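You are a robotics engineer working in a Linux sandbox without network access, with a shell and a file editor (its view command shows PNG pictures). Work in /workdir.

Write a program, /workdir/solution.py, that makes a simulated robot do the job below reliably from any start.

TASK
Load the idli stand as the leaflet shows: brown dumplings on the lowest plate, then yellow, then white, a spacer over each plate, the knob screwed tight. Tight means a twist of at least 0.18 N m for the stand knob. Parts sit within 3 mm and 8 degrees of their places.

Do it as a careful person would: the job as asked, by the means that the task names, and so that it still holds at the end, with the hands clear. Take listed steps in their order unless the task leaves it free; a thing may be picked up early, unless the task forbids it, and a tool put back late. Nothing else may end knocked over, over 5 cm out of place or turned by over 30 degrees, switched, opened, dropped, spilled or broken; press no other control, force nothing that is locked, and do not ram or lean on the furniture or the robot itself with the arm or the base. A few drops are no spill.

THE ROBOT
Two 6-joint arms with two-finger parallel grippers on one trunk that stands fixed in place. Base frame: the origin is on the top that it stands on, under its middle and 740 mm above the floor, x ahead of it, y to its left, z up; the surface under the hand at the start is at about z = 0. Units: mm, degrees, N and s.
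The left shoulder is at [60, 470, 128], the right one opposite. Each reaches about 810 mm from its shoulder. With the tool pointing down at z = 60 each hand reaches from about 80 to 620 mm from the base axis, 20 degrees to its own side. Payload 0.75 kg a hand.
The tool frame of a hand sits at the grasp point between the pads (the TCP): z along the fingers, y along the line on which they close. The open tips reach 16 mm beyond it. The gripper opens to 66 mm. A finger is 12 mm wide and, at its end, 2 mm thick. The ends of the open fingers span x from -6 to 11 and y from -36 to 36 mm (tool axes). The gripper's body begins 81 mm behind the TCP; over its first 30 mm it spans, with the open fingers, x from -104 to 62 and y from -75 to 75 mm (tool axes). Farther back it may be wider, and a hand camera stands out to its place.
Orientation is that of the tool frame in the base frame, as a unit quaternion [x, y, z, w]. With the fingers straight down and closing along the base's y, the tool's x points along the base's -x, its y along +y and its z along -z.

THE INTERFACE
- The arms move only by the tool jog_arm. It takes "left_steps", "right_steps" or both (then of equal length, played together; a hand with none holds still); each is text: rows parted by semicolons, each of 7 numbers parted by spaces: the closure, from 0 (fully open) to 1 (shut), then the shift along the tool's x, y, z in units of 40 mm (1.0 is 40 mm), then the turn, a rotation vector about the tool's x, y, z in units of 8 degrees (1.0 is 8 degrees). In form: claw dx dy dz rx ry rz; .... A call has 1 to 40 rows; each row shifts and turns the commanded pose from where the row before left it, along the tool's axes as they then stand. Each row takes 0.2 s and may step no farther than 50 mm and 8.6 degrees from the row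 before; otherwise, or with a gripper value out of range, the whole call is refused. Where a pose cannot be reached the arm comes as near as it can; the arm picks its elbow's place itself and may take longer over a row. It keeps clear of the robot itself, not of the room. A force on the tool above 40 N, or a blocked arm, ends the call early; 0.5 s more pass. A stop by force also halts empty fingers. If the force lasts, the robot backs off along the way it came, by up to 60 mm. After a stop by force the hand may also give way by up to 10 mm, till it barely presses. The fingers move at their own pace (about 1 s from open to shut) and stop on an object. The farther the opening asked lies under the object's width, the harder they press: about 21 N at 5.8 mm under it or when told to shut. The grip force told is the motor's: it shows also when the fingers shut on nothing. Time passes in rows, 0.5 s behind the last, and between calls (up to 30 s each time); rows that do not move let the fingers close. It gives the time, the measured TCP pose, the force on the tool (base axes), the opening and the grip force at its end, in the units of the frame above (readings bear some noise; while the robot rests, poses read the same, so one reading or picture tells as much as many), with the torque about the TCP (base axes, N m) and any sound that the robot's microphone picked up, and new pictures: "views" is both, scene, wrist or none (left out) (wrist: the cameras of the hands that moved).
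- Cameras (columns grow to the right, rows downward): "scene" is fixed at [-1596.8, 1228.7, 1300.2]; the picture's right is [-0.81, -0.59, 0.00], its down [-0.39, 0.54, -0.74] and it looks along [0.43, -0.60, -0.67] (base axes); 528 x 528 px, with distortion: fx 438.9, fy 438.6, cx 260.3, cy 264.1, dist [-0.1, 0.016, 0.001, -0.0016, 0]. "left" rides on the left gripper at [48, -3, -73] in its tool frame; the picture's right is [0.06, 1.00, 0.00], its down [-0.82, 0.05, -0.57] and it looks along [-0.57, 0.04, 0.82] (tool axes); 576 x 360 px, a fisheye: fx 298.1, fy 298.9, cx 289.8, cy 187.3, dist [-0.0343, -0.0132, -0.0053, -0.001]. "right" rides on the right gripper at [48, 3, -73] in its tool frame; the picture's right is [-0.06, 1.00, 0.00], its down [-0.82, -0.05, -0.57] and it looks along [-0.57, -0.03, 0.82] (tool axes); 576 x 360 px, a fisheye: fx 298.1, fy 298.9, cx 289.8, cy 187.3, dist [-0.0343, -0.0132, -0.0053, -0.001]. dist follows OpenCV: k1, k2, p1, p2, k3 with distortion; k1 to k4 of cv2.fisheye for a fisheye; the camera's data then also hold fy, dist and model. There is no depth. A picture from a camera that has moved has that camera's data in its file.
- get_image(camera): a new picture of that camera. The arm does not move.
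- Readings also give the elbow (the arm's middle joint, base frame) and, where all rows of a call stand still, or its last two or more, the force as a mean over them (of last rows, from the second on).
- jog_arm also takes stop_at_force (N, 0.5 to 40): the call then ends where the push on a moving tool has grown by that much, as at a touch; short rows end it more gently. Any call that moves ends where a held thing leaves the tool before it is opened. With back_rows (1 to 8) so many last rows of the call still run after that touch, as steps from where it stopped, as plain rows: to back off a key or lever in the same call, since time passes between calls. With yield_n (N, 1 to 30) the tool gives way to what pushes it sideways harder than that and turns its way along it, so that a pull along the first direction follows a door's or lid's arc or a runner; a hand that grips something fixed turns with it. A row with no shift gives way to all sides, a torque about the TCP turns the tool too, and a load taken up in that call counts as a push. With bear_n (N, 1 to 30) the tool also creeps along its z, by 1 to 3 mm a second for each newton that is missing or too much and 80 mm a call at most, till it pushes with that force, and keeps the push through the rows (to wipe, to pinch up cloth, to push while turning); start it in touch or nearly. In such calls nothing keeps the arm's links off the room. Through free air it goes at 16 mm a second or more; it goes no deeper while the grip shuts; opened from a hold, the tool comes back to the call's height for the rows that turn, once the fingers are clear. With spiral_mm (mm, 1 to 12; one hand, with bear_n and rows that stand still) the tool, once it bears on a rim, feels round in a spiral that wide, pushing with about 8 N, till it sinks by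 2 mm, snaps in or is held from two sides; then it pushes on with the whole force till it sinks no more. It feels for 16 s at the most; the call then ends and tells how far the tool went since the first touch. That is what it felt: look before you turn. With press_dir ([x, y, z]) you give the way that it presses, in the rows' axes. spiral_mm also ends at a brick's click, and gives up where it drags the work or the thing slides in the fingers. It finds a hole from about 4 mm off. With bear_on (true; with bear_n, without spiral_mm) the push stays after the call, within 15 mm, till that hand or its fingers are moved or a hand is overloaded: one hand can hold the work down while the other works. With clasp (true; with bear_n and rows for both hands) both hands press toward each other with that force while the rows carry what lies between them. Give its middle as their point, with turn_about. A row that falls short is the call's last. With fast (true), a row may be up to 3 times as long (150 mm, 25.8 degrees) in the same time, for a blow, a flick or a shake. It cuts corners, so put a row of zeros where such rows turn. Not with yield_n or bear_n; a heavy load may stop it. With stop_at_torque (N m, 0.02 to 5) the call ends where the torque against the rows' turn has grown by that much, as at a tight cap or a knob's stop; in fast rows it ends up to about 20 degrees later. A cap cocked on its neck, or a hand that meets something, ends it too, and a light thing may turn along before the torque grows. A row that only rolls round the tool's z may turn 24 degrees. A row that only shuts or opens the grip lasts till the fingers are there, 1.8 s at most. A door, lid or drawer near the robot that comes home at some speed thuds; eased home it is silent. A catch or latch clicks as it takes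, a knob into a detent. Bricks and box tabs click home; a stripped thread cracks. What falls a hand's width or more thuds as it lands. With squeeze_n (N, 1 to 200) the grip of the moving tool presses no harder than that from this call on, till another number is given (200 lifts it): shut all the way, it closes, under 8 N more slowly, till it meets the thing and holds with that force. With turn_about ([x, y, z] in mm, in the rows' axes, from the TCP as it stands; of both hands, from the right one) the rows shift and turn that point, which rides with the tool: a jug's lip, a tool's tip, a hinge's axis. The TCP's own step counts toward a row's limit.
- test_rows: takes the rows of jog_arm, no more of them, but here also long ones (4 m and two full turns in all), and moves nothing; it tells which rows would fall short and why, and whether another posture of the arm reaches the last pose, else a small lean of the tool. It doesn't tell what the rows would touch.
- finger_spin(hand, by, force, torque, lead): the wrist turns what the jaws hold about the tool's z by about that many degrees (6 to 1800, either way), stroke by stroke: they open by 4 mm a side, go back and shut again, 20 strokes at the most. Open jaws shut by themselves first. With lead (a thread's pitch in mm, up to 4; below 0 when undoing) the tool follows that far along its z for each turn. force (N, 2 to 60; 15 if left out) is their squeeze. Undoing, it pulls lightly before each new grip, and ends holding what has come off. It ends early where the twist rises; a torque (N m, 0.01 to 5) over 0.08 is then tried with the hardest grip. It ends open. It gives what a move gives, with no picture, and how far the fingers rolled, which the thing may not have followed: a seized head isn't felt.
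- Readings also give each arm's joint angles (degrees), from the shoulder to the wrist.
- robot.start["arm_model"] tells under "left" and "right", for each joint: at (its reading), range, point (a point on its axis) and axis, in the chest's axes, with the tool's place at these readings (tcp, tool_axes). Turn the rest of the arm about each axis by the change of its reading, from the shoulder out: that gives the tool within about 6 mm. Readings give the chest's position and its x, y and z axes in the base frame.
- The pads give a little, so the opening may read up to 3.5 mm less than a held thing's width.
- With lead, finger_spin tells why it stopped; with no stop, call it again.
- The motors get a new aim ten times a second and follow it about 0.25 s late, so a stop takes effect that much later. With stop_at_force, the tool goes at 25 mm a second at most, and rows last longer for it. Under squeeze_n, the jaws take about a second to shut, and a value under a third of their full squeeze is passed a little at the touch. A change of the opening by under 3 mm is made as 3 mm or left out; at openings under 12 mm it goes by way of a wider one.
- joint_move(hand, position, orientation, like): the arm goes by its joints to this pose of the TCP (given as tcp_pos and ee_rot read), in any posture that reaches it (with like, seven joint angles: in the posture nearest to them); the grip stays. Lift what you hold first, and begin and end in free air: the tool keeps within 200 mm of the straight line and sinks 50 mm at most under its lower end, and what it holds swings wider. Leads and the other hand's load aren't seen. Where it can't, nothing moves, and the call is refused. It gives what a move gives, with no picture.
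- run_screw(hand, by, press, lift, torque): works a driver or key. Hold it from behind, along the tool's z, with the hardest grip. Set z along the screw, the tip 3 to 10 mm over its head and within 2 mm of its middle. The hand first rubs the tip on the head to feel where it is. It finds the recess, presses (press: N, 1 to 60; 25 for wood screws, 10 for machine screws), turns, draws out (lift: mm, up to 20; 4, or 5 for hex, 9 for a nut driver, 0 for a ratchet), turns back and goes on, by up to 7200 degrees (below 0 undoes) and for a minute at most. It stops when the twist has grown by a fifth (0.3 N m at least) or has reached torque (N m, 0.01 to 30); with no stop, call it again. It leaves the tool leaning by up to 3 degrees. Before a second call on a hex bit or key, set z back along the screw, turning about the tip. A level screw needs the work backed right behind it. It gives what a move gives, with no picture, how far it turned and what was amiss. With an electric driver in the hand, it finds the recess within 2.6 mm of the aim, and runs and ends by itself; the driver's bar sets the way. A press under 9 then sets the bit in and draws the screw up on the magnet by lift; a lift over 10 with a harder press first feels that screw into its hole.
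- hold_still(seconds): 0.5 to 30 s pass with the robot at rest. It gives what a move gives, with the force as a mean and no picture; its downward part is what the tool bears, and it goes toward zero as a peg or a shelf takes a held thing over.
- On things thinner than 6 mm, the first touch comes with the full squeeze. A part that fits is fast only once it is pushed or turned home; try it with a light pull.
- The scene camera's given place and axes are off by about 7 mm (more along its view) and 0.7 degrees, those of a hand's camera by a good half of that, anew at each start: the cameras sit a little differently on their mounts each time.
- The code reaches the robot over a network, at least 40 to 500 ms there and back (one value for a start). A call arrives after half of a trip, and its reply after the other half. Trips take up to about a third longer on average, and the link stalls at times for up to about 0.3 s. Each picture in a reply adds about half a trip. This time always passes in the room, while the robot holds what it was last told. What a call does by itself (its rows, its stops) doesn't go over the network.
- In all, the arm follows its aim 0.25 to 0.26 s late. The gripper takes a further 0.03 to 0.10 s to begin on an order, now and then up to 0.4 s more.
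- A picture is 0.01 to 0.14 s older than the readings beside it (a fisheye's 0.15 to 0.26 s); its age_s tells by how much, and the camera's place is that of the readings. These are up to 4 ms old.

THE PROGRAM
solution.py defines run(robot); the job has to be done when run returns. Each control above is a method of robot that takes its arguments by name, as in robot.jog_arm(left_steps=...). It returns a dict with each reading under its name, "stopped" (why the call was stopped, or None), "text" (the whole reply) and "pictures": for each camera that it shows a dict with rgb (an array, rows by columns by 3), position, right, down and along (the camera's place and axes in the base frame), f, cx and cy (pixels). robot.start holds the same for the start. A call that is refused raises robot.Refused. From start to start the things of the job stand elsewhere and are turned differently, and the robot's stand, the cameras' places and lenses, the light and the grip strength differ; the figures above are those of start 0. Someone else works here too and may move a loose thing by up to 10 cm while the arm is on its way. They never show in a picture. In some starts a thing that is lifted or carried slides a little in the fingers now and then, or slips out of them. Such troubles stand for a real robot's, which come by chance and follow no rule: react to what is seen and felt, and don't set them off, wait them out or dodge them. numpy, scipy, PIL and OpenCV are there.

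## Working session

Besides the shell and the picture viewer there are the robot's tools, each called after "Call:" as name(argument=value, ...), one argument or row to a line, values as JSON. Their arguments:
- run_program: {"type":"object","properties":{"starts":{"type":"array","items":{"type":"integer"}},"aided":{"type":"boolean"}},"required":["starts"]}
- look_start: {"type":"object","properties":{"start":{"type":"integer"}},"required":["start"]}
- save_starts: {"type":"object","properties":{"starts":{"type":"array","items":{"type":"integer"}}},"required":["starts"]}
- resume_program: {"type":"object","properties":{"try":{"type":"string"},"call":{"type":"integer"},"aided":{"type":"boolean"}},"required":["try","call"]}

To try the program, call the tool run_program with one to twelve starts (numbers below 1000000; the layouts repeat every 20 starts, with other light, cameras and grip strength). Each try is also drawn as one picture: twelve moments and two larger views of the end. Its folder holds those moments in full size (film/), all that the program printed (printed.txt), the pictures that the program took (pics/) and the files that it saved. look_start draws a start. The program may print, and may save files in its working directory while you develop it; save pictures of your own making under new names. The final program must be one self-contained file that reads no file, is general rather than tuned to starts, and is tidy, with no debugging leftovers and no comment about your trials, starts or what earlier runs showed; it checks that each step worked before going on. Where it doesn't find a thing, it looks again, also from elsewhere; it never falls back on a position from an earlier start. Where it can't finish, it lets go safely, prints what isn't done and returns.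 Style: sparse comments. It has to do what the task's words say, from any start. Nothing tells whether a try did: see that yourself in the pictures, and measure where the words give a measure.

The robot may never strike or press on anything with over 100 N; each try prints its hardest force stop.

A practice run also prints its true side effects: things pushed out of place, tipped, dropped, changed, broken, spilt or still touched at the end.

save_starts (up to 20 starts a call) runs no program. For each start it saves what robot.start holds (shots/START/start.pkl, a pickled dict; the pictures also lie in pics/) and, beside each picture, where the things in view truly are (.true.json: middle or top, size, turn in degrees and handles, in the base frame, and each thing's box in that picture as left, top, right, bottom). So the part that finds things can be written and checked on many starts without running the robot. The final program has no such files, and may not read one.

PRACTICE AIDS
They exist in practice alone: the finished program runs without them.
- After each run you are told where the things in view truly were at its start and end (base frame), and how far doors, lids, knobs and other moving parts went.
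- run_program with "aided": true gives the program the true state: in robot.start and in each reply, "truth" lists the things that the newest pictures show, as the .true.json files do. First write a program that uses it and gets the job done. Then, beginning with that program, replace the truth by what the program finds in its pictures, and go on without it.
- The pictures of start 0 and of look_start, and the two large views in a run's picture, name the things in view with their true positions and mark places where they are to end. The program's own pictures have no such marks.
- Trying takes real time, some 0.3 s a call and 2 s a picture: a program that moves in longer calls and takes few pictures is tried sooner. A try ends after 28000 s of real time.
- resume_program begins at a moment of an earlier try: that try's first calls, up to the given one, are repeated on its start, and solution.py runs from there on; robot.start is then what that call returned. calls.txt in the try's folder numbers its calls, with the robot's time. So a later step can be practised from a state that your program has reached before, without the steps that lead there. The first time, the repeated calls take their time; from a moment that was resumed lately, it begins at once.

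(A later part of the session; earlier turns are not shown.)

```bash
cd /workdir; cat src/a_head.py src/b_arm.py src/c_view.py
```

```text
"""Load the idli stand: three plates, each with three dumplings and a spacer, then the knob."""
from collections import namedtuple
from functools import cached_property

import cv2
import numpy as np
from scipy import ndimage
from scipy.optimize import least_squares
from scipy.spatial import cKDTree
from scipy.spatial.transform import Rotation

UP = np.array([0.0, 0.0, 1.0])
norm = np.linalg.norm


class Trouble(Exception):
    """A step could not be done."""


# ---------------------------------------------------------------- kinematics

SHOULDER = {"left": np.array([60.0, 470.0, 128.0]), "right": np.array([60.0, -470.0, 128.0])}
UPPER, FORE, HAND = 305.94, 300.0, 199.8
Q_LOW = np.radians([-74, -68, 17, -160, 16, -168])
Q_HIGH = np.radians([74, 76, 152, 160, 117, 168])
LEVER = np.array([500.0, 500.0, 400.0, 200.0, 200.0, 90.0])


def turn(axis, angle):
    angle = np.asarray(angle, float)
    i, j = (axis + 1) % 3, (axis + 2) % 3
    R = np.zeros(angle.shape + (3, 3))
    R[..., axis, axis] = 1
    R[..., i, i] = R[..., j, j] = np.cos(angle)
    R[..., j, i] = np.sin(angle)
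    R[..., i, j] = -np.sin(angle)
    return R


def rotvec(v):
    return Rotation.from_rotvec(v).as_matrix()


def facing(heading, pitch):
    """Tool axes with level jaws; a positive pitch points the fingers toward the heading."""
    return turn(2, np.radians(heading)) @ turn(1, np.radians(180.0 - pitch))


def level(heading):
    return np.array([np.cos(np.radians(heading)), np.sin(np.radians(heading)), 0.0])


def bearing(v):
    return np.degrees(np.arctan2(v[1], v[0]))


def wrap(angle, period=360.0):
    return (angle + period / 2) % period - period / 2


def forward(side, q):
    """TCP, tool axes, elbow and wrist for one set of joint angles or for many."""
    q = np.asarray(q)
    R = turn(2, q[..., 0]) @ turn(1, q[..., 1])
    elbow = SHOULDER[side] + UPPER * R[..., 2]
    R = R @ turn(1, q[..., 2])
    wrist = elbow + FORE * R[..., 2]
    R = R @ turn(2, q[..., 3]) @ turn(1, q[..., 4]) @ turn(2, q[..., 5])
    return wrist + HAND * R[..., 2], R, elbow, wrist


def inverse(side, p, R):
    w = np.asarray(p) - HAND * R[..., 2] - SHOULDER[side]
    out = np.hypot(w[..., 0], w[..., 1])
    bend = np.arccos(np.clip((out**2 + w[..., 2]**2 - UPPER**2 - FORE**2) / (2 * UPPER * FORE), -1, 1))
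    lean = np.arctan2(out, w[..., 2]) - np.arctan2(FORE * np.sin(bend), UPPER + FORE * np.cos(bend))
    swing = np.arctan2(w[..., 1], w[..., 0])
    M = np.swapaxes(turn(2, swing) @ turn(1, lean + bend), -1, -2) @ R
    return np.stack([swing, lean, bend, np.arctan2(M[..., 1, 2], M[..., 0, 2]),
                     np.arccos(np.clip(M[..., 2, 2], -1, 1)), np.arctan2(M[..., 2, 1], -M[..., 2, 0])], -1)


# An arm's errors: a small turn before each joint, shift of its base, link lengths and sag under its weight;
# then the shift and turn of its camera on the mount, the picture's centre and the focal length (per cent).
DOUBT = np.array([0.5, 0.5, 0.7, 0.25, 0.35, 0.05, 0.25, 0.35, 0.25, 0.15, 0.05, 2.5, 0.15, 2.0, 0.05, 0.15, 0.05, 2.5,
                  3.5, 3.5, 2.0, 1.0, 1.0, 0.4, 0.4, 3.5, 3.5, 3.5, 0.35, 0.35, 0.2, 1.2, 1.2, 0.15])


def true_pose(side, q, errors):
    """Where the tool truly is when the joints read q."""
    q = np.array(q, float)
    q[..., 1] += np.radians(errors[23]) * np.sin(q[..., 1])
    q[..., 2] += np.radians(errors[24]) * (np.sin(q[..., 1] + q[..., 2]) - 0.8)
    skews = rotvec(np.radians(errors[:18]).reshape(6, 3))
    p, R = SHOULDER[side] + errors[18:21], np.eye(3)
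    for k, (axis, length) in enumerate(zip((2, 1, 1, 2, 1, 2), (0, UPPER + errors[21], FORE + errors[22], 0, 0, HAND))):
        R = R @ skews[k] @ turn(axis, q[..., k])
        p = p + length * R[..., 2]
    return p, R


def in_range(q):
    return np.all((q >= Q_LOW) & (q <= Q_HIGH), -1)



# ---------------------------------------------------------------- arms

FULL_OPEN = 66.1
RAISE = np.array([0, 0, 1.0, 0, 0])
FRICTION = np.radians([0.24, 0.48, 0.36, 0.03, 0.02, 0.16])


class Arm:
    """One arm. A stance is the tool's true x, y, z, heading and pitch, with the jaws level."""

    def __init__(self, robot, side):
        self.robot, self.side = robot, side
        self.errors = np.zeros(len(DOUBT))
        self.closure, self.hold = 0.0, None
        self.note(robot.start)
        self.restart()

    def note(self, reply):
        self.reply = reply
        self.read_p = np.array(reply[self.side + "_tcp_pos"], float)
        self.read_R = Rotation.from_quat(reply[self.side + "_ee_rot"]).as_matrix()
        self.q = inverse(self.side, self.read_p, self.read_R)
        self.width = float(reply[self.side + "_gripper_width"])

    def restart(self):
        self.command, self.goal, self.way = self.q, self.q, np.zeros(6)

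    def pose(self, q=None):
        return true_pose(self.side, self.q if q is None else q, self.errors)

    def joints(self, stances):
        """The joint readings at which the tool truly has these stances."""
        stances = np.asarray(stances, float)
        q = ideal = inverse(self.side, stances[..., :3], facing(stances[..., 3], stances[..., 4]))
        for _ in range(4):
            q = q + wrap(ideal - inverse(self.side, *self.pose(q)), 2 * np.pi)
        return q

    def stance(self):
        p, R = self.pose(self.goal)
        swing = np.degrees(self.goal[0])
        heading = swing + wrap(bearing(R[:, 1]) - 90 - swing)
        return np.r_[p, heading, np.degrees(np.arctan2(R[:, 2] @ level(heading), -R[2, 2]))]

    def line(self, start, end):
        return self.joints(np.linspace(start, end, int(norm((end - start) * [1, 1, 1, 2.5, 2.5]) / 9) + 2))

    def steps(self, commands):
        p, R = forward(self.side, commands)[:2]
        back = np.swapaxes(R[:-1], 1, 2)
        shifts = np.einsum("nij,nj->ni", back, np.diff(p, axis=0))
        return np.c_[shifts / 40, Rotation.from_matrix(back @ R[1:]).as_rotvec(degrees=True) / 8]

    def send(self, commands, **options):
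        """Play joint commands as rows of tool steps."""
        commands = np.vstack([self.command, commands])
        steps = self.steps(commands)
        pieces = (np.maximum(norm(steps[:, :3], axis=1) / 1.2, norm(steps[:, 3:], axis=1) / 1.03) + 1).astype(int)
        commands = np.vstack([np.linspace(a, b, n + 1)[1:] for a, b, n in zip(commands, commands[1:], pieces)])
        for first in range(0, len(commands), 40):
            part = np.vstack([self.command, commands[first:first + 40]])
            rows = "; ".join(" ".join("%.5f" % v for v in (self.closure, *step)) for step in self.steps(part))
            self.note(self.robot.jog_arm(**{self.side + "_steps": rows}, **options))
            self.command = part[-1]
            short = any(key.startswith(self.side + " hand out of reach") for key in self.reply)
            if self.reply["stopped"] or short:
                reason = self.reply["stopped"] or "out of reach"
                dbg('HALT', reason, [self.reply[k] for k in self.reply if 'reach' in k])
                self.note(self.robot.hold_still(seconds=0.5))
                self.restart()
                raise Trouble("the %s hand was stopped: %s" % (self.side, reason))

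    def follow(self, path, speed):
        """Run along joint waypoints, easing in and out and leading each joint by its friction."""
        path = np.vstack([self.goal, path])
        steps = self.steps(path)
        length = np.r_[0, np.cumsum(np.maximum(40 * norm(steps[:, :3], axis=1), 40 * norm(steps[:, 3:], axis=1)) + 1e-6)]
        count = int(np.ceil(length[-1] / (0.2 * speed))) + 2
        pace = np.minimum(np.minimum(np.arange(1, count + 1) / 2, np.arange(count, 0, -1) / 2.5), 1)
        at = np.cumsum(pace) / pace.sum() * length[-1]
        points = np.stack([np.interp(at, length, path[:, j]) for j in range(6)], 1)
        ways = np.clip(np.diff(np.vstack([path[0], points]), axis=0) * LEVER / 0.05, -1, 1)
        self.goal, self.way = path[-1], ways[-1]
        self.send(points + FRICTION * ways)

    def go(self, stance, speed=100.0, free=True):
        path = self.line(self.stance(), np.array(stance, float))[1:]
        if np.abs(np.diff(np.vstack([self.goal, path]), axis=0)).max() > 0.6 or path[-1, 2] < 0.15:
            raise Trouble("the %s arm can't make a straight move" % self.side)
        self.follow(path, speed)
        if free:
            self.learn(np.abs(self.way) > 0.9, 0.5)

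    def learn(self, moved, gain):
        """The commanded pose and the load aren't told: infer their offset from where the joints came to rest."""
        lag = self.q - self.command
        self.command = self.command + gain * np.where(moved, lag + FRICTION * self.way, lag - np.clip(lag, -FRICTION, FRICTION))

    def miss(self):
        return self.pose()[0] - self.pose(self.goal)[0]

    def settle(self, tolerance, slack=1.0):
        """Work the joints through their friction till the tool is at the goal; its height may be off by the slack."""
        stance = self.stance()
        for k in range(11):
            self.goal = self.joints(stance + np.clip(self.pose()[0][2] - stance[2], -slack, slack) * RAISE)
            if norm(self.miss()) < tolerance * (1 + 0.1 * k) and norm(self.pose()[1] - self.pose(self.goal)[1]) < 0.022:
                dbg('settled', k)
                return
            error = self.goal - self.q
            active = np.abs(error) * LEVER > 0.5 * tolerance
            self.way = np.where(active, np.sign(error), 0)
            self.send((self.goal + FRICTION * self.way)[None])
            self.learn(active, 0.4)

    def grip(self, opening, squeeze=200):
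        self.closure = float(np.clip(1 - opening / FULL_OPEN, 0, 1))
        self.send(self.command[None], squeeze_n=squeeze)

    def look(self):
        self.note(self.robot.hold_still(seconds=0.5))
        return View(self, self.robot.get_image(camera=self.side)["pictures"][self.side])

# ---------------------------------------------------------------- pictures

def slab(*corners):
    return np.array([(x, y, z) for x, ys, z in corners for y in ys], float)


FINGERTIP = slab((7.8, (0.4, 1.6), 16), (-2.5, (0.4, 1.6), 16), (12.1, (2.9, 12.5), -6), (-10, (2.6, 9.4), -6))
FINGER = [slab((7.8, (0.4, 1.6), 16), (-2.5, (0.4, 1.6), 16), (16.4, (5.4, 23.4), -28), (-27, (7.6, 27), -56)),
          slab((16.4, (5.4, 23.4), -28), (26.1, (7, 30), -45.6), (21.2, (7, 36), -58.7), (-27, (7.6, 27), -56), (-6, (4, 40), -75))]


class View:
    """A hand camera's picture, with the geometry to go between pixels and the base frame."""

    def __init__(self, arm, picture):
        self.arm, self.q, self.width = arm, arm.q, arm.width
        self.given_focal = np.array([picture["f"], picture["fy"]], float)
        self.middle = np.array([picture["cx"], picture["cy"]], float)
        self.dist = np.array(picture["dist"], float)
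        axes = Rotation.from_matrix(np.stack([picture["right"], picture["down"], picture["along"]], 1)).as_matrix()
        self.mount_p = arm.read_R.T @ (np.array(picture["position"], float) - arm.read_p)
        self.mount_R = arm.read_R.T @ axes
        r, g, b = cv2.split(np.log(np.asarray(picture["rgb"], np.float32)[..., :3] + 16))
        self.image = cv2.merge([(r + g + b) / 3, r - g, b - g])
        self.update()

    def update(self):
        errors = self.arm.errors
        self.tool_p, self.tool_R = self.arm.pose(self.q)
        self.p = self.tool_p + self.tool_R @ (self.mount_p + errors[25:28])
        self.R = self.tool_R @ rotvec(np.radians(errors[28:31])) @ self.mount_R
        self.centre, self.focal = self.middle + errors[31:33], self.given_focal * (1 + errors[33] / 100)
        self.__dict__.pop("clear", None)

    def bend(self, angle):
        a = angle * angle
        return 1 + a * (self.dist[0] + a * (self.dist[1] + a * (self.dist[2] + a * self.dist[3])))

    def lens(self, local):
        r = np.hypot(local[..., 0], local[..., 1]) + 1e-9
        angle = np.minimum(np.arctan2(r, local[..., 2]), 1.5)
        return local[..., :2] * (angle * self.bend(angle) / r)[..., None]

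    def project(self, points):
        return self.centre + self.focal * self.lens((np.asarray(points, float) - self.p) @ self.R)

    def rays(self, pixels):
        xy = (np.asarray(pixels, float) - self.centre) / self.focal
        r = angle = norm(xy, axis=-1) + 1e-9
        for _ in range(8):
            angle = r / self.bend(angle)
        return np.concatenate([xy * (np.sin(angle) / r)[..., None], np.cos(angle)[..., None]], -1) @ self.R.T

    def on_level(self, pixels, z):
        rays = self.rays(pixels)
        return self.p + rays * ((z - self.p[2]) / np.minimum(rays[..., 2:], -0.02))

    def both_fingers(self, pieces):
        return [(piece + [0, self.width / 2, 0]) * [1, sign, 1] for piece in pieces for sign in (1, -1)]

    @cached_property
    def clear(self):
        """Where the picture is free of the fingers."""
        clear = np.zeros(self.image.shape[:2], np.uint8)
        cv2.circle(clear, tuple(int(v) for v in self.middle), 286, 1, -1)
        for piece in self.both_fingers(FINGER):
            points = outline(self, Thing("finger", self.tool_p, self.tool_R), [piece], 240)[0]
            cv2.fillPoly(clear, [np.int32(self.project(points).round())], 0)
        return cv2.erode(clear, np.ones((7, 7), np.uint8), borderValue=0).astype(np.float32)

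    def pick(self, pixels, image=None):
        """The picture's values at these pixels, and whether each is in free view."""
        flat = np.clip(pixels, -9, 999).astype(np.float32).reshape(-1, 2)
        count = len(flat)
        flat = np.pad(flat, ((0, -count % 256), (0, 0))).reshape(-1, 256, 2)
        image = self.image if image is None else image
        values = cv2.remap(image, flat, None, cv2.INTER_LINEAR, borderMode=cv2.BORDER_REPLICATE)
        seen = cv2.remap(self.clear, flat, None, cv2.INTER_LINEAR) > 0.99
        shape = pixels.shape[:-1]
        return values.reshape(flat.size // 2, -1)[:count].reshape(shape + (-1,)), seen.ravel()[:count].reshape(shape)

    def sample(self, points):
        return self.pick(self.project(points))

    def sees(self, points):
        return self.sample(np.atleast_2d(points))[1]

    def edges(self, blur):
        """The colour gradient's structure tensor: xx - yy, 2 xy and xx + yy."""
        smooth = cv2.GaussianBlur(self.image, (0, 0), blur) * np.float32([1.0, 1.6, 0.8])
        dx, dy = cv2.Sobel(smooth, -1, 1, 0) * (blur / 8), cv2.Sobel(smooth, -1, 0, 1) * (blur / 8)
        xx, xy, yy = (dx * dx).sum(2), (dx * dy).sum(2), (dy * dy).sum(2)
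        return cv2.merge([xx - yy, 2 * xy, xx + yy])

    @cached_property
    def fine_edges(self):
        return self.edges(0.9)

    @cached_property
    def edge_ways(self):
        tensor = cv2.GaussianBlur(self.edges(1.2), (0, 0), 1.2)
        return tensor[..., :2] / (tensor[..., 2:] + 0.03**2)

    @cached_property
    def spots(self):
        """Pixels and strengths of small dark blobs."""
        layers = []
        for blur in (1.0, 1.5, 2.2, 3.3, 5.0):
            smooth = cv2.GaussianBlur(self.image[..., 0], (0, 0), blur)
            xx, yy, xy = (cv2.Sobel(smooth, -1, i, j) / 4 for i, j in ((2, 0), (0, 2), (1, 1)))
            layers.append(((xx + yy) / 2 - np.hypot((xx - yy) / 2, xy)) * blur**2)
        layers = np.array(layers)
        best = layers.max(0)
        v, u = np.nonzero((best == cv2.dilate(best, np.ones((5, 5)))) & (best > 0.04) & (self.clear > 0))
        k = layers[:, v, u].argmax(0)
        top = best[v, u]
        shift = [np.clip((a - b) / (2 * (a + b - 2 * top) - 1e-9), -1, 1)
                 for a, b in ((layers[k, v, u - 1], layers[k, v, u + 1]), (layers[k, v - 1, u], layers[k, v + 1, u]))]
        return np.c_[u + shift[0], v + shift[1]], top
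```

```bash
cd /workdir; cat src/d_find.py src/e_cal.py
```

```text
# ---------------------------------------------------------------- finding things

def circle(radius, z=0.0, count=48, start=0.0):
    a = np.radians(start) + np.arange(count) * 2 * np.pi / count
    return np.c_[radius * np.cos(a), radius * np.sin(a), np.full(count, float(z))]


def lathe(*profile):
    return np.vstack([circle(radius, z) for z, radius in profile])


# Each thing's frame has its origin in the middle of its foot. Outlines are lists of convex point sets.
TRAY_FLOOR = 4.0
SHEET, HUB_TOP = 12.0, 28.0
WELLS = circle(41, 2, 3, 60)
HOLES = np.vstack([np.array([(48, 0, SHEET), (66, 0, SHEET), (58, 10, SHEET), (58, -10, SHEET)]) @ turn(2, a).T
                   for a in np.radians([0, 120, 240])])
ROD_TOP = 184.0
OUTLINE = {
    "plate": [lathe((SHEET, 9), (HUB_TOP, 9)), circle(9, HUB_TOP), circle(4.4, HUB_TOP), circle(76, SHEET, 96),
              *(circle(30, SHEET) + well * [1, 1, 0] for well in WELLS), *(circle(2, 0, 12) + hole for hole in HOLES)],
    "dumpling": [lathe((0, 11), (3, 15), (8, 17.6), (13, 18.3), (19, 17), (25, 13), (31, 6.5), (36.5, 1.5))],
    "spacer": [lathe((0, 9.5), (22, 9.5)), circle(9.5, 22)],
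    "knob": [np.vstack([circle(16, 8, 8), circle(16, 22, 8), circle(9, 0)]), circle(15.5, 22.5, 8)],
    "stand": [lathe((0, 60), (3, 60)), lathe((30, 4), (170, 4))],
}
COLOURS = {"brown": (0.40, -0.25), "yellow": (0.25, -1.3), "white": (0.05, -0.15)}


class Thing:
    def __init__(self, kind, p, R=None, score=0.0):
        self.kind, self.p, self.score = kind, np.array(p, float), score
        self.R = np.eye(3) if R is None else R
        self.shade, self.seen = np.zeros(3), 1.0

    @property
    def yaw(self):
        return bearing(self.R[:, 0])

    def at(self, points):
        return self.p + np.asarray(points, float) @ self.R.T


def unit(v):
    return v / (norm(v, axis=-1, keepdims=True) + 1e-12)


def outline(view, thing, parts, most=90):
    """Points on the outlines of a thing's parts as the view sees them, and the normals there in the picture."""
    points, ahead = [], []
    for part in parts:
        cloud = thing.at(part)
        along = unit(unit(cloud - view.p).mean(0))
        side = unit(np.cross(along, view.R[:, 1]))
        flat = (cloud - view.p) @ np.c_[side, np.cross(along, side)] / np.maximum((cloud - view.p) @ along, 1)[:, None]
        hull = cv2.convexHull(np.float32(1000 * flat), returnPoints=False)[:, 0]
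        ring = cloud[np.r_[hull, hull[0]]]
        length = np.r_[0, np.cumsum(norm(np.diff(view.project(ring), axis=0), axis=1) + 1e-6)]
        at = np.linspace(0, length[-1], int(np.clip(length[-1] / 2, 16, most)), endpoint=False)
        for out, shift in ((points, 0), (ahead, 0.3)):
            out.append(np.stack([np.interp(at + shift, length, ring[:, k]) for k in range(3)], 1))
    points = np.vstack(points)
    tangents = unit(view.project(np.vstack(ahead)) - view.project(points))
    return points, tangents[:, ::-1] * [1, -1]


def shifted(thing, step, pivot):
    """The thing moved by a shift and a turn (degrees) about a point."""
    spin = rotvec(np.radians(step[3:]))
    moved = Thing(thing.kind, pivot + spin @ (thing.p - pivot) + step[:3], spin @ thing.R, thing.score)
    moved.shade = thing.shade
    return moved


def fit_outline(view, thing, spread, parts=None, pivot=None):
    """Lay a thing's outline on the picture's edges. The rows of spread are the ways in which it may be off."""
    parts = parts or OUTLINE[thing.kind]
    spread = np.diag(spread)[np.array(spread) > 0] if np.ndim(spread) == 1 else np.array(spread, float)
    pivot = thing.p if pivot is None else pivot
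    dice = np.random.default_rng(0)
    best, fitted = np.zeros(len(spread)), thing
    for scale in (1.0, 0.3):
        points, normals = outline(view, fitted, parts)
        pixels = view.project(points)
        slopes = np.stack([((view.project(points + 0.01 * (s[:3] + np.cross(np.radians(s[3:]), points - pivot))) - pixels)
                            * normals).sum(1) * 100 for s in spread])
        reach = int(np.clip(2.5 * scale * norm(slopes, axis=0).max() + 3, 4, 40))
        offsets = np.arange(-reach, reach + 0.01, 0.5)
        tensor, seen = view.pick(pixels[:, None] + normals[:, None] * offsets[:, None], view.fine_edges)
        seen |= thing.kind == "finger"
        across = tensor[..., 0] * (normals[:, :1]**2 - normals[:, 1:]**2) + tensor[..., 1] * 2 * normals[:, :1] * normals[:, 1:]
        strength = np.sqrt(np.maximum(across, 0)) * seen
        strength /= ndimage.maximum_filter1d(strength, 13, axis=1) * 0.8 + 0.03
        strength[~seen] = 0.3
        rows = np.arange(len(points))
        start, cloud = best.copy(), best + dice.normal(size=(1500, len(spread))) * scale
        for _ in range(6):
            at = np.clip(((cloud - start) @ slopes + reach) * 2, 0, len(offsets) - 1.001)
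            low = at.astype(int)
            values = strength[rows, low] * (low + 1 - at) + strength[rows, low + 1] * (at - low)
            order = np.argsort(0.004 * (cloud**2).sum(1) - values.mean(1))[:25]
            best, elite = cloud[order[0]], cloud[order]
            cloud = np.vstack([best, best + dice.normal(size=(300, 25)) @ (elite - best) / 6])
        fitted = shifted(thing, best @ spread, pivot)
    visible = seen[rows, low[order[0]]]
    fitted.seen = visible.mean()
    fitted.score = values[order[0]][visible].mean() if visible.sum() > 5 else 0.0
    return fitted


def round_things(view, z, radius, ball, least):
    """Places at height z where the picture shows a ring of this radius, the best first."""
    step = min(max(radius / 8, 1.5), 3.0)
    x, y = (view.p[k] + np.arange(-1, 1, step / (1.3 * (view.p[2] - z))) * 1.3 * (view.p[2] - z) for k in (0, 1))
    grid = np.stack(np.broadcast_arrays(x[:, None], y, z), -1)
    rays = unit(grid - view.p)
    use = view.sample(grid)[1] & (rays[..., 2] < -0.55) & (np.abs(grid[..., 0] - 340) < 240) & (np.abs(grid[..., 1]) < 560)
    if not use.any():
        return []
    normal = rays[use] if ball else UP[None]
    one = unit(np.cross(normal, [0, 1, 0]))
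    a = circle(radius, count=20)
    pixels = view.project(grid[use][:, None] + a[:, :1] * one[:, None] + a[:, 1:2] * np.cross(normal, one)[:, None])
    t = unit(np.roll(pixels, -1, 1) - np.roll(pixels, 1, 1))
    ways, seen = view.pick(pixels, view.edge_ways)
    agree = ways[..., 0] * (t[..., 1]**2 - t[..., 0]**2) - ways[..., 1] * 2 * t[..., 0] * t[..., 1]
    score = np.zeros(use.shape)
    score[use] = (agree * seen).sum(1) / np.maximum(seen.sum(1), 15)
    peaks = (score == ndimage.maximum_filter(score, int(1.5 * radius / step))) & (score > least)
    return [(grid[peaks][k], score[peaks][k]) for k in np.argsort(-score[peaks])[:20]]


def tint(view, points):
    """Median brightness, red and blue at these points."""
    values, seen = view.sample(points)
    return np.median(values[seen], 0) if seen.any() else np.full(3, np.nan)


def plates_in(view, foot):
    """Plates with their foot at this height, known by their holes: (plate, hole numbers, pixels)."""
    pixels = view.spots[0][np.argsort(-view.spots[1])[:160]]
    pixels = pixels[view.rays(pixels)[:, 2] < -0.4]
    pattern = HOLES[:, 0] + 1j * HOLES[:, 1]
    found = []
    while len(pixels) >= 6:
        flat = view.on_level(pixels, foot + SHEET)[:, :2] @ [1, 1j]
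        tree = cKDTree(np.c_[flat.real, flat.imag])
        gaps = flat - flat[:, None]
        scales, middles = [], []
        for k in range(4):
            factor = gaps / (pattern[k + 4] - pattern[k])
            i, j = np.nonzero(np.abs(np.abs(factor) - 1) < 0.1)
            scales.append(factor[i, j])
            middles.append(flat[i] - factor[i, j] * pattern[k])
        guesses = np.concatenate(middles)[:, None] + np.concatenate(scales)[:, None] * pattern
        if not len(guesses):
            break
        misses = tree.query(np.stack([guesses.real, guesses.imag], -1), distance_upper_bound=6)[0]
        guess = guesses[np.exp(-(misses / 2.5)**2).sum(1).argmax()]
        guess = np.c_[guess.real, guess.imag]
        basis = np.c_[HOLES[:, :2], np.ones(12)]
        for limit in (5.0, 2.5, 1.6):
            miss, index = tree.query(guess)
            hit = miss < limit
            if hit.sum() < 6:
                return found
            mapping = np.linalg.lstsq(basis[hit], tree.data[index[hit]], rcond=None)[0]
            guess = basis @ mapping
        yaw = np.arctan2(mapping[0, 1] - mapping[1, 0], mapping[0, 0] + mapping[1, 1])
        plate = Thing("plate", [*mapping[2], foot], turn(2, yaw), hit.sum())
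        inside = np.abs(flat - mapping[2] @ [1, 1j]) < 74
        bore = norm(view.on_level(view.spots[0], foot + HUB_TOP)[:, :2] - plate.p[:2], axis=1).min() < 4
        if hit.sum() + 2 * bore >= 8 and inside.sum() < 50 and abs(tint(view, plate.at(circle(40, SHEET)))[1]) < 0.25:
            found.append((plate, np.nonzero(hit)[0], pixels[index[hit]]))
        pixels = pixels[~inside]
    return found


def fit_holes(view, plate):
    """The plate turned and laid on the holes that show round its middle, at the height that their spread tells; or None."""
    flat = view.on_level(view.spots[0], plate.p[2] + SHEET)[:, :2] @ [1, 1j]
    middle, pattern = plate.p[:2] @ [1, 1j], HOLES[:, :2] @ [1, 1j]
    flat = np.r_[flat[np.abs(flat - middle) < 76], middle]
    spins = np.exp(1j * np.radians(plate.yaw + np.arange(-60, 60)))
    gaps = np.abs((middle + spins[:, None] * pattern)[..., None] - flat).min(2)
    spin = spins[np.exp(-(gaps / 2.5)**2).sum(1).argmax()]
    for limit in (4.0, 2.0, 1.3):
        gaps = np.abs((middle + spin * pattern)[:, None] - flat)
        hit = gaps.min(1) < limit
        if hit.sum() < 5:
            return None
        middle, spin = np.linalg.lstsq(np.c_[np.ones(12), pattern][hit], flat[gaps.argmin(1)[hit]], rcond=None)[0]
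    p = view.p + ([middle.real, middle.imag, plate.p[2] + SHEET] - view.p) / abs(spin)
    return Thing("plate", p - SHEET * UP, turn(2, np.angle(spin)), hit.sum())


def patch(view, middle, radius):
    """Points on a disc that faces the camera."""
    one = unit(np.cross(middle - view.p, [0, 1, 0]))
    other = np.cross(unit(middle - view.p), one)
    a = np.vstack([circle(radius * k / 3, count=6 * k) for k in (1, 2, 3)])
    return middle + a[:, :1] * one + a[:, 1:2] * other


def dumplings_in(view, foot):
    found = []
    for middle, _ in round_things(view, foot + 16, 17.8, True, 0.3):
        inner, seen = view.sample(patch(view, middle, 13))
        if seen.mean() < 0.8 or any(norm(middle[:2] - other.p[:2]) < 33 for other in found):
            continue
        shade = np.median(inner[seen], 0)
        if shade[1] < -0.15 or shade[0] < 3.7 or np.percentile(inner[seen, 1], 10) < shade[1] - 0.2:
            continue
        thing = fit_outline(view, Thing("dumpling", [*middle[:2], foot]), [1.5, 1.5, 0, 0, 0, 0])
        thing.shade = shade
        if thing.score > 0.68:
            found.append(thing)
    return found


def spacers_in(view, foot):
    found = []
    for middle in view.on_level(view.spots[0][view.spots[1] > 0.12], foot + 21):
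        ring, seen = view.sample(middle + circle(7.5, 1, 16))
        if (middle - view.p)[2] / norm(middle - view.p) < -0.5 and (seen & (ring[:, 1] > 0.1) & (ring[:, 2] < -0.6)).sum() > 11:
            thing = fit_outline(view, Thing("spacer", [*middle[:2], foot]), [1, 1, 0, 0, 0, 0])
            if thing.score > 0.65 and all(norm(thing.p - other.p) > 15 for other in found):
                found.append(thing)
    return found


def knobs_in(view, foot):
    found = []
    for middle, _ in round_things(view, foot + 15, 16.5, True, 0.2):
        inner, seen = view.sample(middle + np.vstack([circle(5, 8, 6), circle(11, 8, 12)]))
        around = tint(view, patch(view, middle, 26)[18:])
        shade = np.median(inner, 0)
        if seen.mean() > 0.8 and np.ptp(inner[seen, 0]) < 0.6 and shade[0] < around[0] - 0.1 and abs(shade[1]) < 0.25 and abs(shade[2]) < 0.3:
            found.append(fit_outline(view, Thing("knob", [*middle[:2], foot]), [1.5, 1.5, 0, 0, 0, 12]))
    return [thing for thing in sorted(found, key=lambda thing: -thing.score)[:1] if thing.score > 0.63]


def stands_in(view):
    found = []
    for middle, _ in round_things(view, 2.0, 60.0, False, 0.3)[:4]:
        if abs(tint(view, middle + circle(45))[1]) < 0.25:
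            found.append(fit_outline(view, Thing("stand", [*middle[:2], 0]), [2, 2, 0, 0, 0, 0], OUTLINE["stand"][:1]))
    return [thing for thing in sorted(found, key=lambda thing: -thing.score)[:1] if thing.score > 0.63 and thing.seen > 0.6]


# ---------------------------------------------------------------- calibration

class Calibration:
    """Finds both arms' errors from things that stand still and are seen from several places."""

    def __init__(self, arms):
        self.arms, self.marks, self.sightings = arms, [], []

    def add(self, view, thing, points, pixels, noise, within):
        near = [m for m in self.marks if m.kind == thing.kind and m.present and norm(m.p - thing.p) < within]
        if near:
            mark = min(near, key=lambda m: norm(m.p - thing.p))
        else:
            mark = Thing(thing.kind, thing.p, thing.R)
            mark.present, mark.shades = True, []
            self.marks.append(mark)
        mark.shades.append(thing.shade)
        mark.score += 2 if thing.kind == "dumpling" and thing.score > 0.85 else 1
        if thing.kind == "plate":
            points = points @ turn(2, np.radians(120 * np.round((thing.yaw - mark.yaw) / 120))).T
        self.sightings.append((view, mark, np.atleast_2d(points), np.atleast_2d(pixels), noise))

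    def forget(self, p, radius):
        for mark in self.marks:
            mark.present &= bool(norm((mark.p - p)[:2]) > radius)

    def believed(self, least):
        """The things that were seen surely enough; of two that can't both be there, the one seen last."""
        things = []
        for mark in dict.fromkeys(s[1] for s in reversed(self.sightings)):
            if mark and mark.present and mark.score >= least:
                if mark.kind not in ("stand", "knob") or all(thing.kind != mark.kind for thing in things):
                    things.append(Thing(mark.kind, mark.p, mark.R))
                    things[-1].shade = np.median(mark.shades, 0)
        return things

    def misses(self, sightings):
        """A function that gives one arm's misses in its pictures from its errors and the marks' places."""
        views = list(dict.fromkeys(s[0] for s in sightings))
        sizes = [len(s[2]) for s in sightings]
        of_view = np.repeat([views.index(s[0]) for s in sightings], sizes)
        of_mark = np.repeat([self.marks.index(s[1]) if s[1] else -1 for s in sightings], sizes)
        points, pixels = (np.vstack([s[k] for s in sightings]) for k in (2, 3))
        noise = np.repeat([s[4] for s in sightings], sizes)[:, None]
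        q, mount_p, mount_R = (np.array([getattr(v, name) for v in views]) for name in ("q", "mount_p", "mount_R"))
        lens, heights = views[0], [m.p[2] for m in self.marks]

        def misses(errors, marks):
            p, R = true_pose(lens.arm.side, q, errors)
            world = np.c_[marks[:, :2], heights][of_mark] + np.einsum("nij,nj->ni", turn(2, np.radians(marks[:, 2]))[of_mark], points)
            at_tool = np.where(of_mark[:, None] < 0, points, np.einsum("ni,nij->nj", world - p[of_view], R[of_view]))
            mount = rotvec(np.radians(errors[28:31])) @ mount_R
            local = np.einsum("ni,nij->nj", at_tool - mount_p[of_view] - errors[25:28], mount[of_view])
            return (lens.middle + errors[31:33] + lens.given_focal * (1 + errors[33] / 100) * lens.lens(local) - pixels) / noise

        return misses, of_mark

    def solve(self, cuts=(20, 6, 3, 2, 2)):
        count = len(DOUBT)
        values = np.concatenate([arm.errors for arm in self.arms] + [[*m.p[:2], m.yaw] for m in self.marks])
        errors, marks = values[:2 * count].reshape(2, count), values[2 * count:].reshape(-1, 3)
        groups = [[s for s in self.sightings if s[0].arm is arm] for arm in self.arms]
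        models = [(k, *self.misses(group)) for k, group in enumerate(groups) if group and self.marks]
        prior = np.r_[np.tile(DOUBT, 2)**-2.0, np.full(marks.size, 1e-5)]
        for cut in cuts:
            normal, pull = np.diag(prior), prior * np.r_[errors.ravel(), np.zeros(marks.size)]
            self.log = []
            for k, misses, of_mark in models:
                miss = misses(errors[k], marks)
                slopes = np.zeros((len(miss), 2, len(values)))
                for i, step in enumerate(1e-3 * np.eye(count)):
                    slopes[:, :, k * count + i] = (misses(errors[k] + step, marks) - miss) * 1e3
                for i, step in enumerate(1e-3 * np.eye(3)):
                    slopes[np.arange(len(miss)), :, 2 * count + 3 * np.maximum(of_mark, 0) + i] = (misses(errors[k], marks + step) - miss) * 1e3
                weight = np.repeat(1 / (1 + (miss**2).sum(1) / cut**2), 2)
                slopes = slopes.reshape(-1, len(values))
                normal, pull = normal + slopes.T * weight @ slopes, pull + slopes.T @ (weight * miss.ravel())
                self.log.append((of_mark, norm(miss, axis=1)))
            values -= np.linalg.solve(normal, pull)
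        self.normal = normal
        for arm, own in zip(self.arms, errors):
            arm.errors = own
        for mark, (x, y, yaw) in zip(self.marks, marks):
            mark.p[:2], mark.R = (x, y), turn(2, np.radians(yaw))
        for view in {s[0] for s in self.sightings}:
            view.update()

    def study(self, view, within, kinds):
        """Find the things of these kinds in a view and note them."""
        found = []
        if "finger" in kinds and sum(s[1] is None and s[0].arm is view.arm for s in self.sightings) < 4:
            tips = fit_outline(view, Thing("finger", view.tool_p, view.tool_R), np.c_[view.R.T * [[4], [4], [3]], np.zeros((3, 3))],
                               view.both_fingers([FINGERTIP]))
            points = np.array([(3, sign * (view.width / 2 + 3), 10) for sign in (1, -1)])
            if tips.score > 0.6:
                self.sightings.append((view, None, points, view.project(tips.at(points)), 3.0))
        if "plate" in kinds:
            for plate, numbers, pixels in plates_in(view, TRAY_FLOOR):
                self.add(view, plate, HOLES[numbers], pixels, 0.35, 2.5 * within)
                found.append(plate)
        for kind, find, height, noise in (("dumpling", dumplings_in, 15, 0.8), ("spacer", spacers_in, 18, 0.4), ("knob", knobs_in, 15, 0.6)):
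            for thing in find(view, TRAY_FLOOR) if kind in kinds else []:
                if thing.seen > 0.6:
                    self.add(view, thing, [0, 0, height], view.project(thing.at([0, 0, height])), noise * (1 if thing.seen > 0.85 else 3), within)
                found.append(thing)
        for stand in stands_in(view) if "stand" in kinds else []:
            self.add(view, stand, [0, 0, 2], view.project(stand.at([0, 0, 2])), 0.5, within)
            found.append(stand)
        return found
```

```bash
cd /workdir; cat src/f_plan.py src/g_hold.py
```

```text
# ---------------------------------------------------------------- paths

def box(xs, ys, zs, spacing=14.0):
    """Points on the faces of a box."""
    axes = [np.linspace(a, b, int(np.ceil((b - a) / spacing)) + 1) for a, b in (xs, ys, zs)]
    points = np.stack(np.meshgrid(*axes), -1).reshape(-1, 3)
    return points[((points == points.min(0)) | (points == points.max(0))).any(1)]


BODY = np.vstack([box((-22, 22), (-75, 75), (-105, -81)), box((-35, 32), (-36, 36), (-135, -95), 24),
                  box((42, 62), (-12, 12), (-83, -63)), box((-104, -36), (-21, 21), (-150, -102), 17),
                  box((-32, 32), (-42, 42), (-235, -150), 32)])
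JAW = np.vstack([box(xs, ys, (z, z), 12) for z, xs, ys in [
    (16, (-3, 8), (0, 2)), (6, (-6, 10), (1, 7)), (-6, (-10, 13), (2, 13)), (-18, (-14, 16), (3, 19)),
    (-30, (-18, 19), (4, 24)), (-43, (-23, 27), (5, 29)), (-56, (-28, 27), (6, 30)), (-70, (-22, 22), (5, 32))]])


def hand_points(opening, load=None):
    jaw = JAW + [0, opening / 2, 0]
    return np.vstack([BODY, jaw, jaw * [1, -1, 1]] + ([] if load is None else [load]))


class Room:
    """What the hands must keep clear of: upright posts (x, y, radius, top) and the leaning leaflet."""

    def __init__(self, posts, leaflet):
        self.posts, self.leaflet = np.array(posts, float).reshape(-1, 4), leaflet

    def clearance(self, arm, q, hand, floor=0.0):
        q = np.atleast_2d(q)
        p, R = arm.pose(q)
        elbow, wrist = forward(arm.side, q)[2:]
        forearm = wrist[:, None] + np.linspace(0, 1, 16)[:, None] * (elbow - wrist)[:, None] - 50 * UP
        x, y, z = np.moveaxis(np.concatenate([p[:, None] + hand @ np.swapaxes(R, 1, 2), forearm], 1), -1, 0).astype(np.float32)
        gap = np.minimum(z - floor, np.maximum(0.93 * (self.leaflet + 0.38 * z - x), z - 270)).min(1)
        lowest = z.min(1)
        for px, py, radius, top in self.posts:
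            near = (lowest < top + 40) & (np.hypot(p[:, 0] - px, p[:, 1] - py) < radius + (160 if top < 60 else 500))
            if near.any():
                gap[near] = np.minimum(gap[near], np.maximum(np.hypot(x[near] - px, y[near] - py) - radius, z[near] - top).min(1))
        return np.where(in_range(q), np.minimum(gap, 40), -99.0)

    def route(self, arm, start, goal, hand, margin=13.0):
        """Stances from start to goal that keep the margin, or near the ends as much of it as these have."""
        ends = self.clearance(arm, arm.joints([start, goal]), hand)
        scale = np.array([1, 1, 1.2, 2, 2])
        dice = np.random.default_rng(1)

        def free(a, b):
            q = arm.line(a, b)
            if np.abs(np.diff(q, axis=0)).max() > 0.25:
                return False
            p = np.linspace(a, b, len(q))[:, :3]
            need = np.minimum(margin, np.minimum(*(gap + 0.08 * norm(p - end[:3], axis=1) for gap, end in zip(ends, (start, goal)))) - 2)
            if ends[0] < -90:
                need = np.where(norm(p - start[:3], axis=1) < 40, -100, np.maximum(need, min(5, ends[1] - 2)))
            return all((self.clearance(arm, q[k::3], hand) >= need[k::3]).all() for k in range(min(3, len(q))))

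        def shortened(path):
            done = [0]
            while done[-1] < len(path) - 1:
                done.append(next(k for k in range(len(path) - 1, done[-1], -1) if k == done[-1] + 1 or free(path[done[-1]], path[k])))
            return [path[k] for k in done]

        if ends[1] < -90:
            return None
        options = [[start, goal]]
        for z in (max(start[2], goal[2]), 95, 130, 170, 215, 245):
            up, down = (np.r_[s[:2], max(s[2], z), s[3:]] for s in (start, goal))
            options += [[start, up, goal], [start, down, goal], [start, up, down, goal]]
        for a in range(0, 360, 45):
            options += [[start, end + np.r_[90 * level(a), 0, 0], goal] for end in (start, goal)]
        for path in sorted(options, key=lambda s: norm(np.diff(s, axis=0) * scale, axis=1).sum()):
            if all(free(a, b) for a, b in zip(path, path[1:])):
                return [s for k, s in enumerate(path) if k == 0 or norm(s - path[k - 1]) > 0.1]
        trees = [[start]], [[goal]]
        for count in range(900):
            grown, other = trees[count % 2], trees[1 - count % 2]
            aim = start + dice.uniform(-0.2, 1.2) * (goal - start) + dice.normal(size=5) * [90, 90, 45, 30, 7] + [0, 0, 35, 0, 0]
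            branch = min(grown, key=lambda path: norm((path[-1] - aim) * scale))
            aim = branch[-1] + (aim - branch[-1]) * min(1, dice.uniform(25, 90) / norm((aim - branch[-1]) * scale))
            if free(branch[-1], aim):
                grown.append(branch + [aim])
                meet = min(other, key=lambda path: norm((path[-1] - aim) * scale))
                if free(aim, meet[-1]):
                    path = grown[-1] + meet[::-1]
                    return shortened(path[::-1] if count % 2 else path)
        return None


# ---------------------------------------------------------------- holding things

# Height of the pads above the thing's foot, openings for taking and leaving it, widths that mean it is held,
# squeeze, length of the straight way in and out, and the pitches to choose from.
Grip = namedtuple("Grip", "height wide loose least most squeeze approach pitches")
GRIP = {
    "plate": Grip(23, 42, 34, 14, 21, 200, 65, [42, 45, 38, 33]),
    "dumpling": Grip(16, 56, 47, 28, 40, 4, 65, [0, -5, 5, -10, 10, -15, 15, -21, 22, -27, 29, 36]),
    "spacer": Grip(15, 42, 32, 15, 22, 200, 65, [28, 33, 38]),
    "knob": Grip(16, 52, 46, 25, 35, 200, 40, [0]),
    "stand": Grip(130, 48, 40, 4, 11, 200, 65, [35, 42, 28]),
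}
POST = {"plate": [(76, 12), (9, 28)], "dumpling": [(18.5, 22), (12, 31), (4, 37)], "spacer": [(9.5, 22)], "knob": [(16, 23)],
        "stand": [(60, 3), (10, 20), (4, ROD_TOP)]}
PAD = np.array([2.7, 0.0, 9.0])


def ahead(stance, distance):
    """The stance moved along the fingers."""
    stance = np.array(stance, float)
    stance[..., :3] += distance * facing(stance[..., 3], stance[..., 4])[..., 2]
    return stance


def grasp_at(kind, p, heading, pitch):
    heading, pitch = np.broadcast_arrays(np.asarray(heading, float), np.asarray(pitch, float))
    pad = PAD * [kind != "knob", 1, 1]
    return np.concatenate([p + GRIP[kind].height * UP - facing(heading, pitch) @ pad, heading[..., None], pitch[..., None]], -1)


class Hold:
    """How a thing sits in the fingers."""

    def __init__(self, arm, thing):
        self.arm, self.kind, self.shade = arm, thing.kind, thing.shade
        self.note(thing)
        self.p[1] -= (self.p + GRIP[self.kind].height * self.R[:, 2])[1]

    def note(self, thing):
        p, R = self.arm.pose()
        self.p, self.R = R.T @ (thing.p - p), R.T @ thing.R

    def thing(self):
        p, R = self.arm.pose()
        thing = Thing(self.kind, p + R @ self.p, R @ self.R)
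        thing.shade = self.shade
        return thing

    @property
    def firm(self):
        return GRIP[self.kind].least < self.arm.width < GRIP[self.kind].most

    @property
    def load(self):
        return self.p + np.vstack([circle(radius, z, 14) for radius, top in POST[self.kind] for z in (0, top)]) @ self.R.T

    def stance(self, p, heading):
        """The stance in which the thing stands upright at p."""
        pitch = np.degrees(np.arctan2(-self.R[0, 2], -self.R[2, 2]))
        return np.r_[p - facing(heading, pitch) @ self.p, heading, pitch]

    def measure(self):
        """See how the thing sits now; gives the view."""
        view = self.arm.look()
        if not self.firm:
            raise Trouble("the %s is not in the fingers" % self.kind)
        thing, pad, none = self.thing(), view.tool_p + view.tool_R @ PAD, np.zeros(3)
        y = view.tool_R[:, 1]
        spin, tip, sink = np.r_[none, thing.R[:, 2]], np.r_[none, y], np.r_[-UP, none]
        spread, slips = [np.r_[0.6 * y, none], 1.2 * sink], [0 * spin, 4 * sink]
        if self.kind in ("plate", "dumpling"):
            spread.append(np.r_[(1.5 if self.kind == "plate" else 0.4) * np.cross(y, UP), none])
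        if self.kind != "dumpling":
            spread.append(2 * tip)
            slips += [7 * tip, -7 * tip]
        if self.kind in ("plate", "knob"):
            spread.append(4 * spin)
            slips += [angle * spin for angle in (-18, -9, 9, 18)]
        fits = [fit_outline(view, shifted(thing, slip, pad), spread, pivot=pad) for slip in slips]
        p, R = self.p, self.R
        thing = max(fits, key=lambda fit: fit.score + 0.02 * (fit is fits[0]))
        self.note(thing)
        dbg('inhand', self.kind, self.p - p, np.degrees(Rotation.from_matrix(self.R @ R.T).as_rotvec()), thing.score, fits[0].score, tr(thing))
        return view
```

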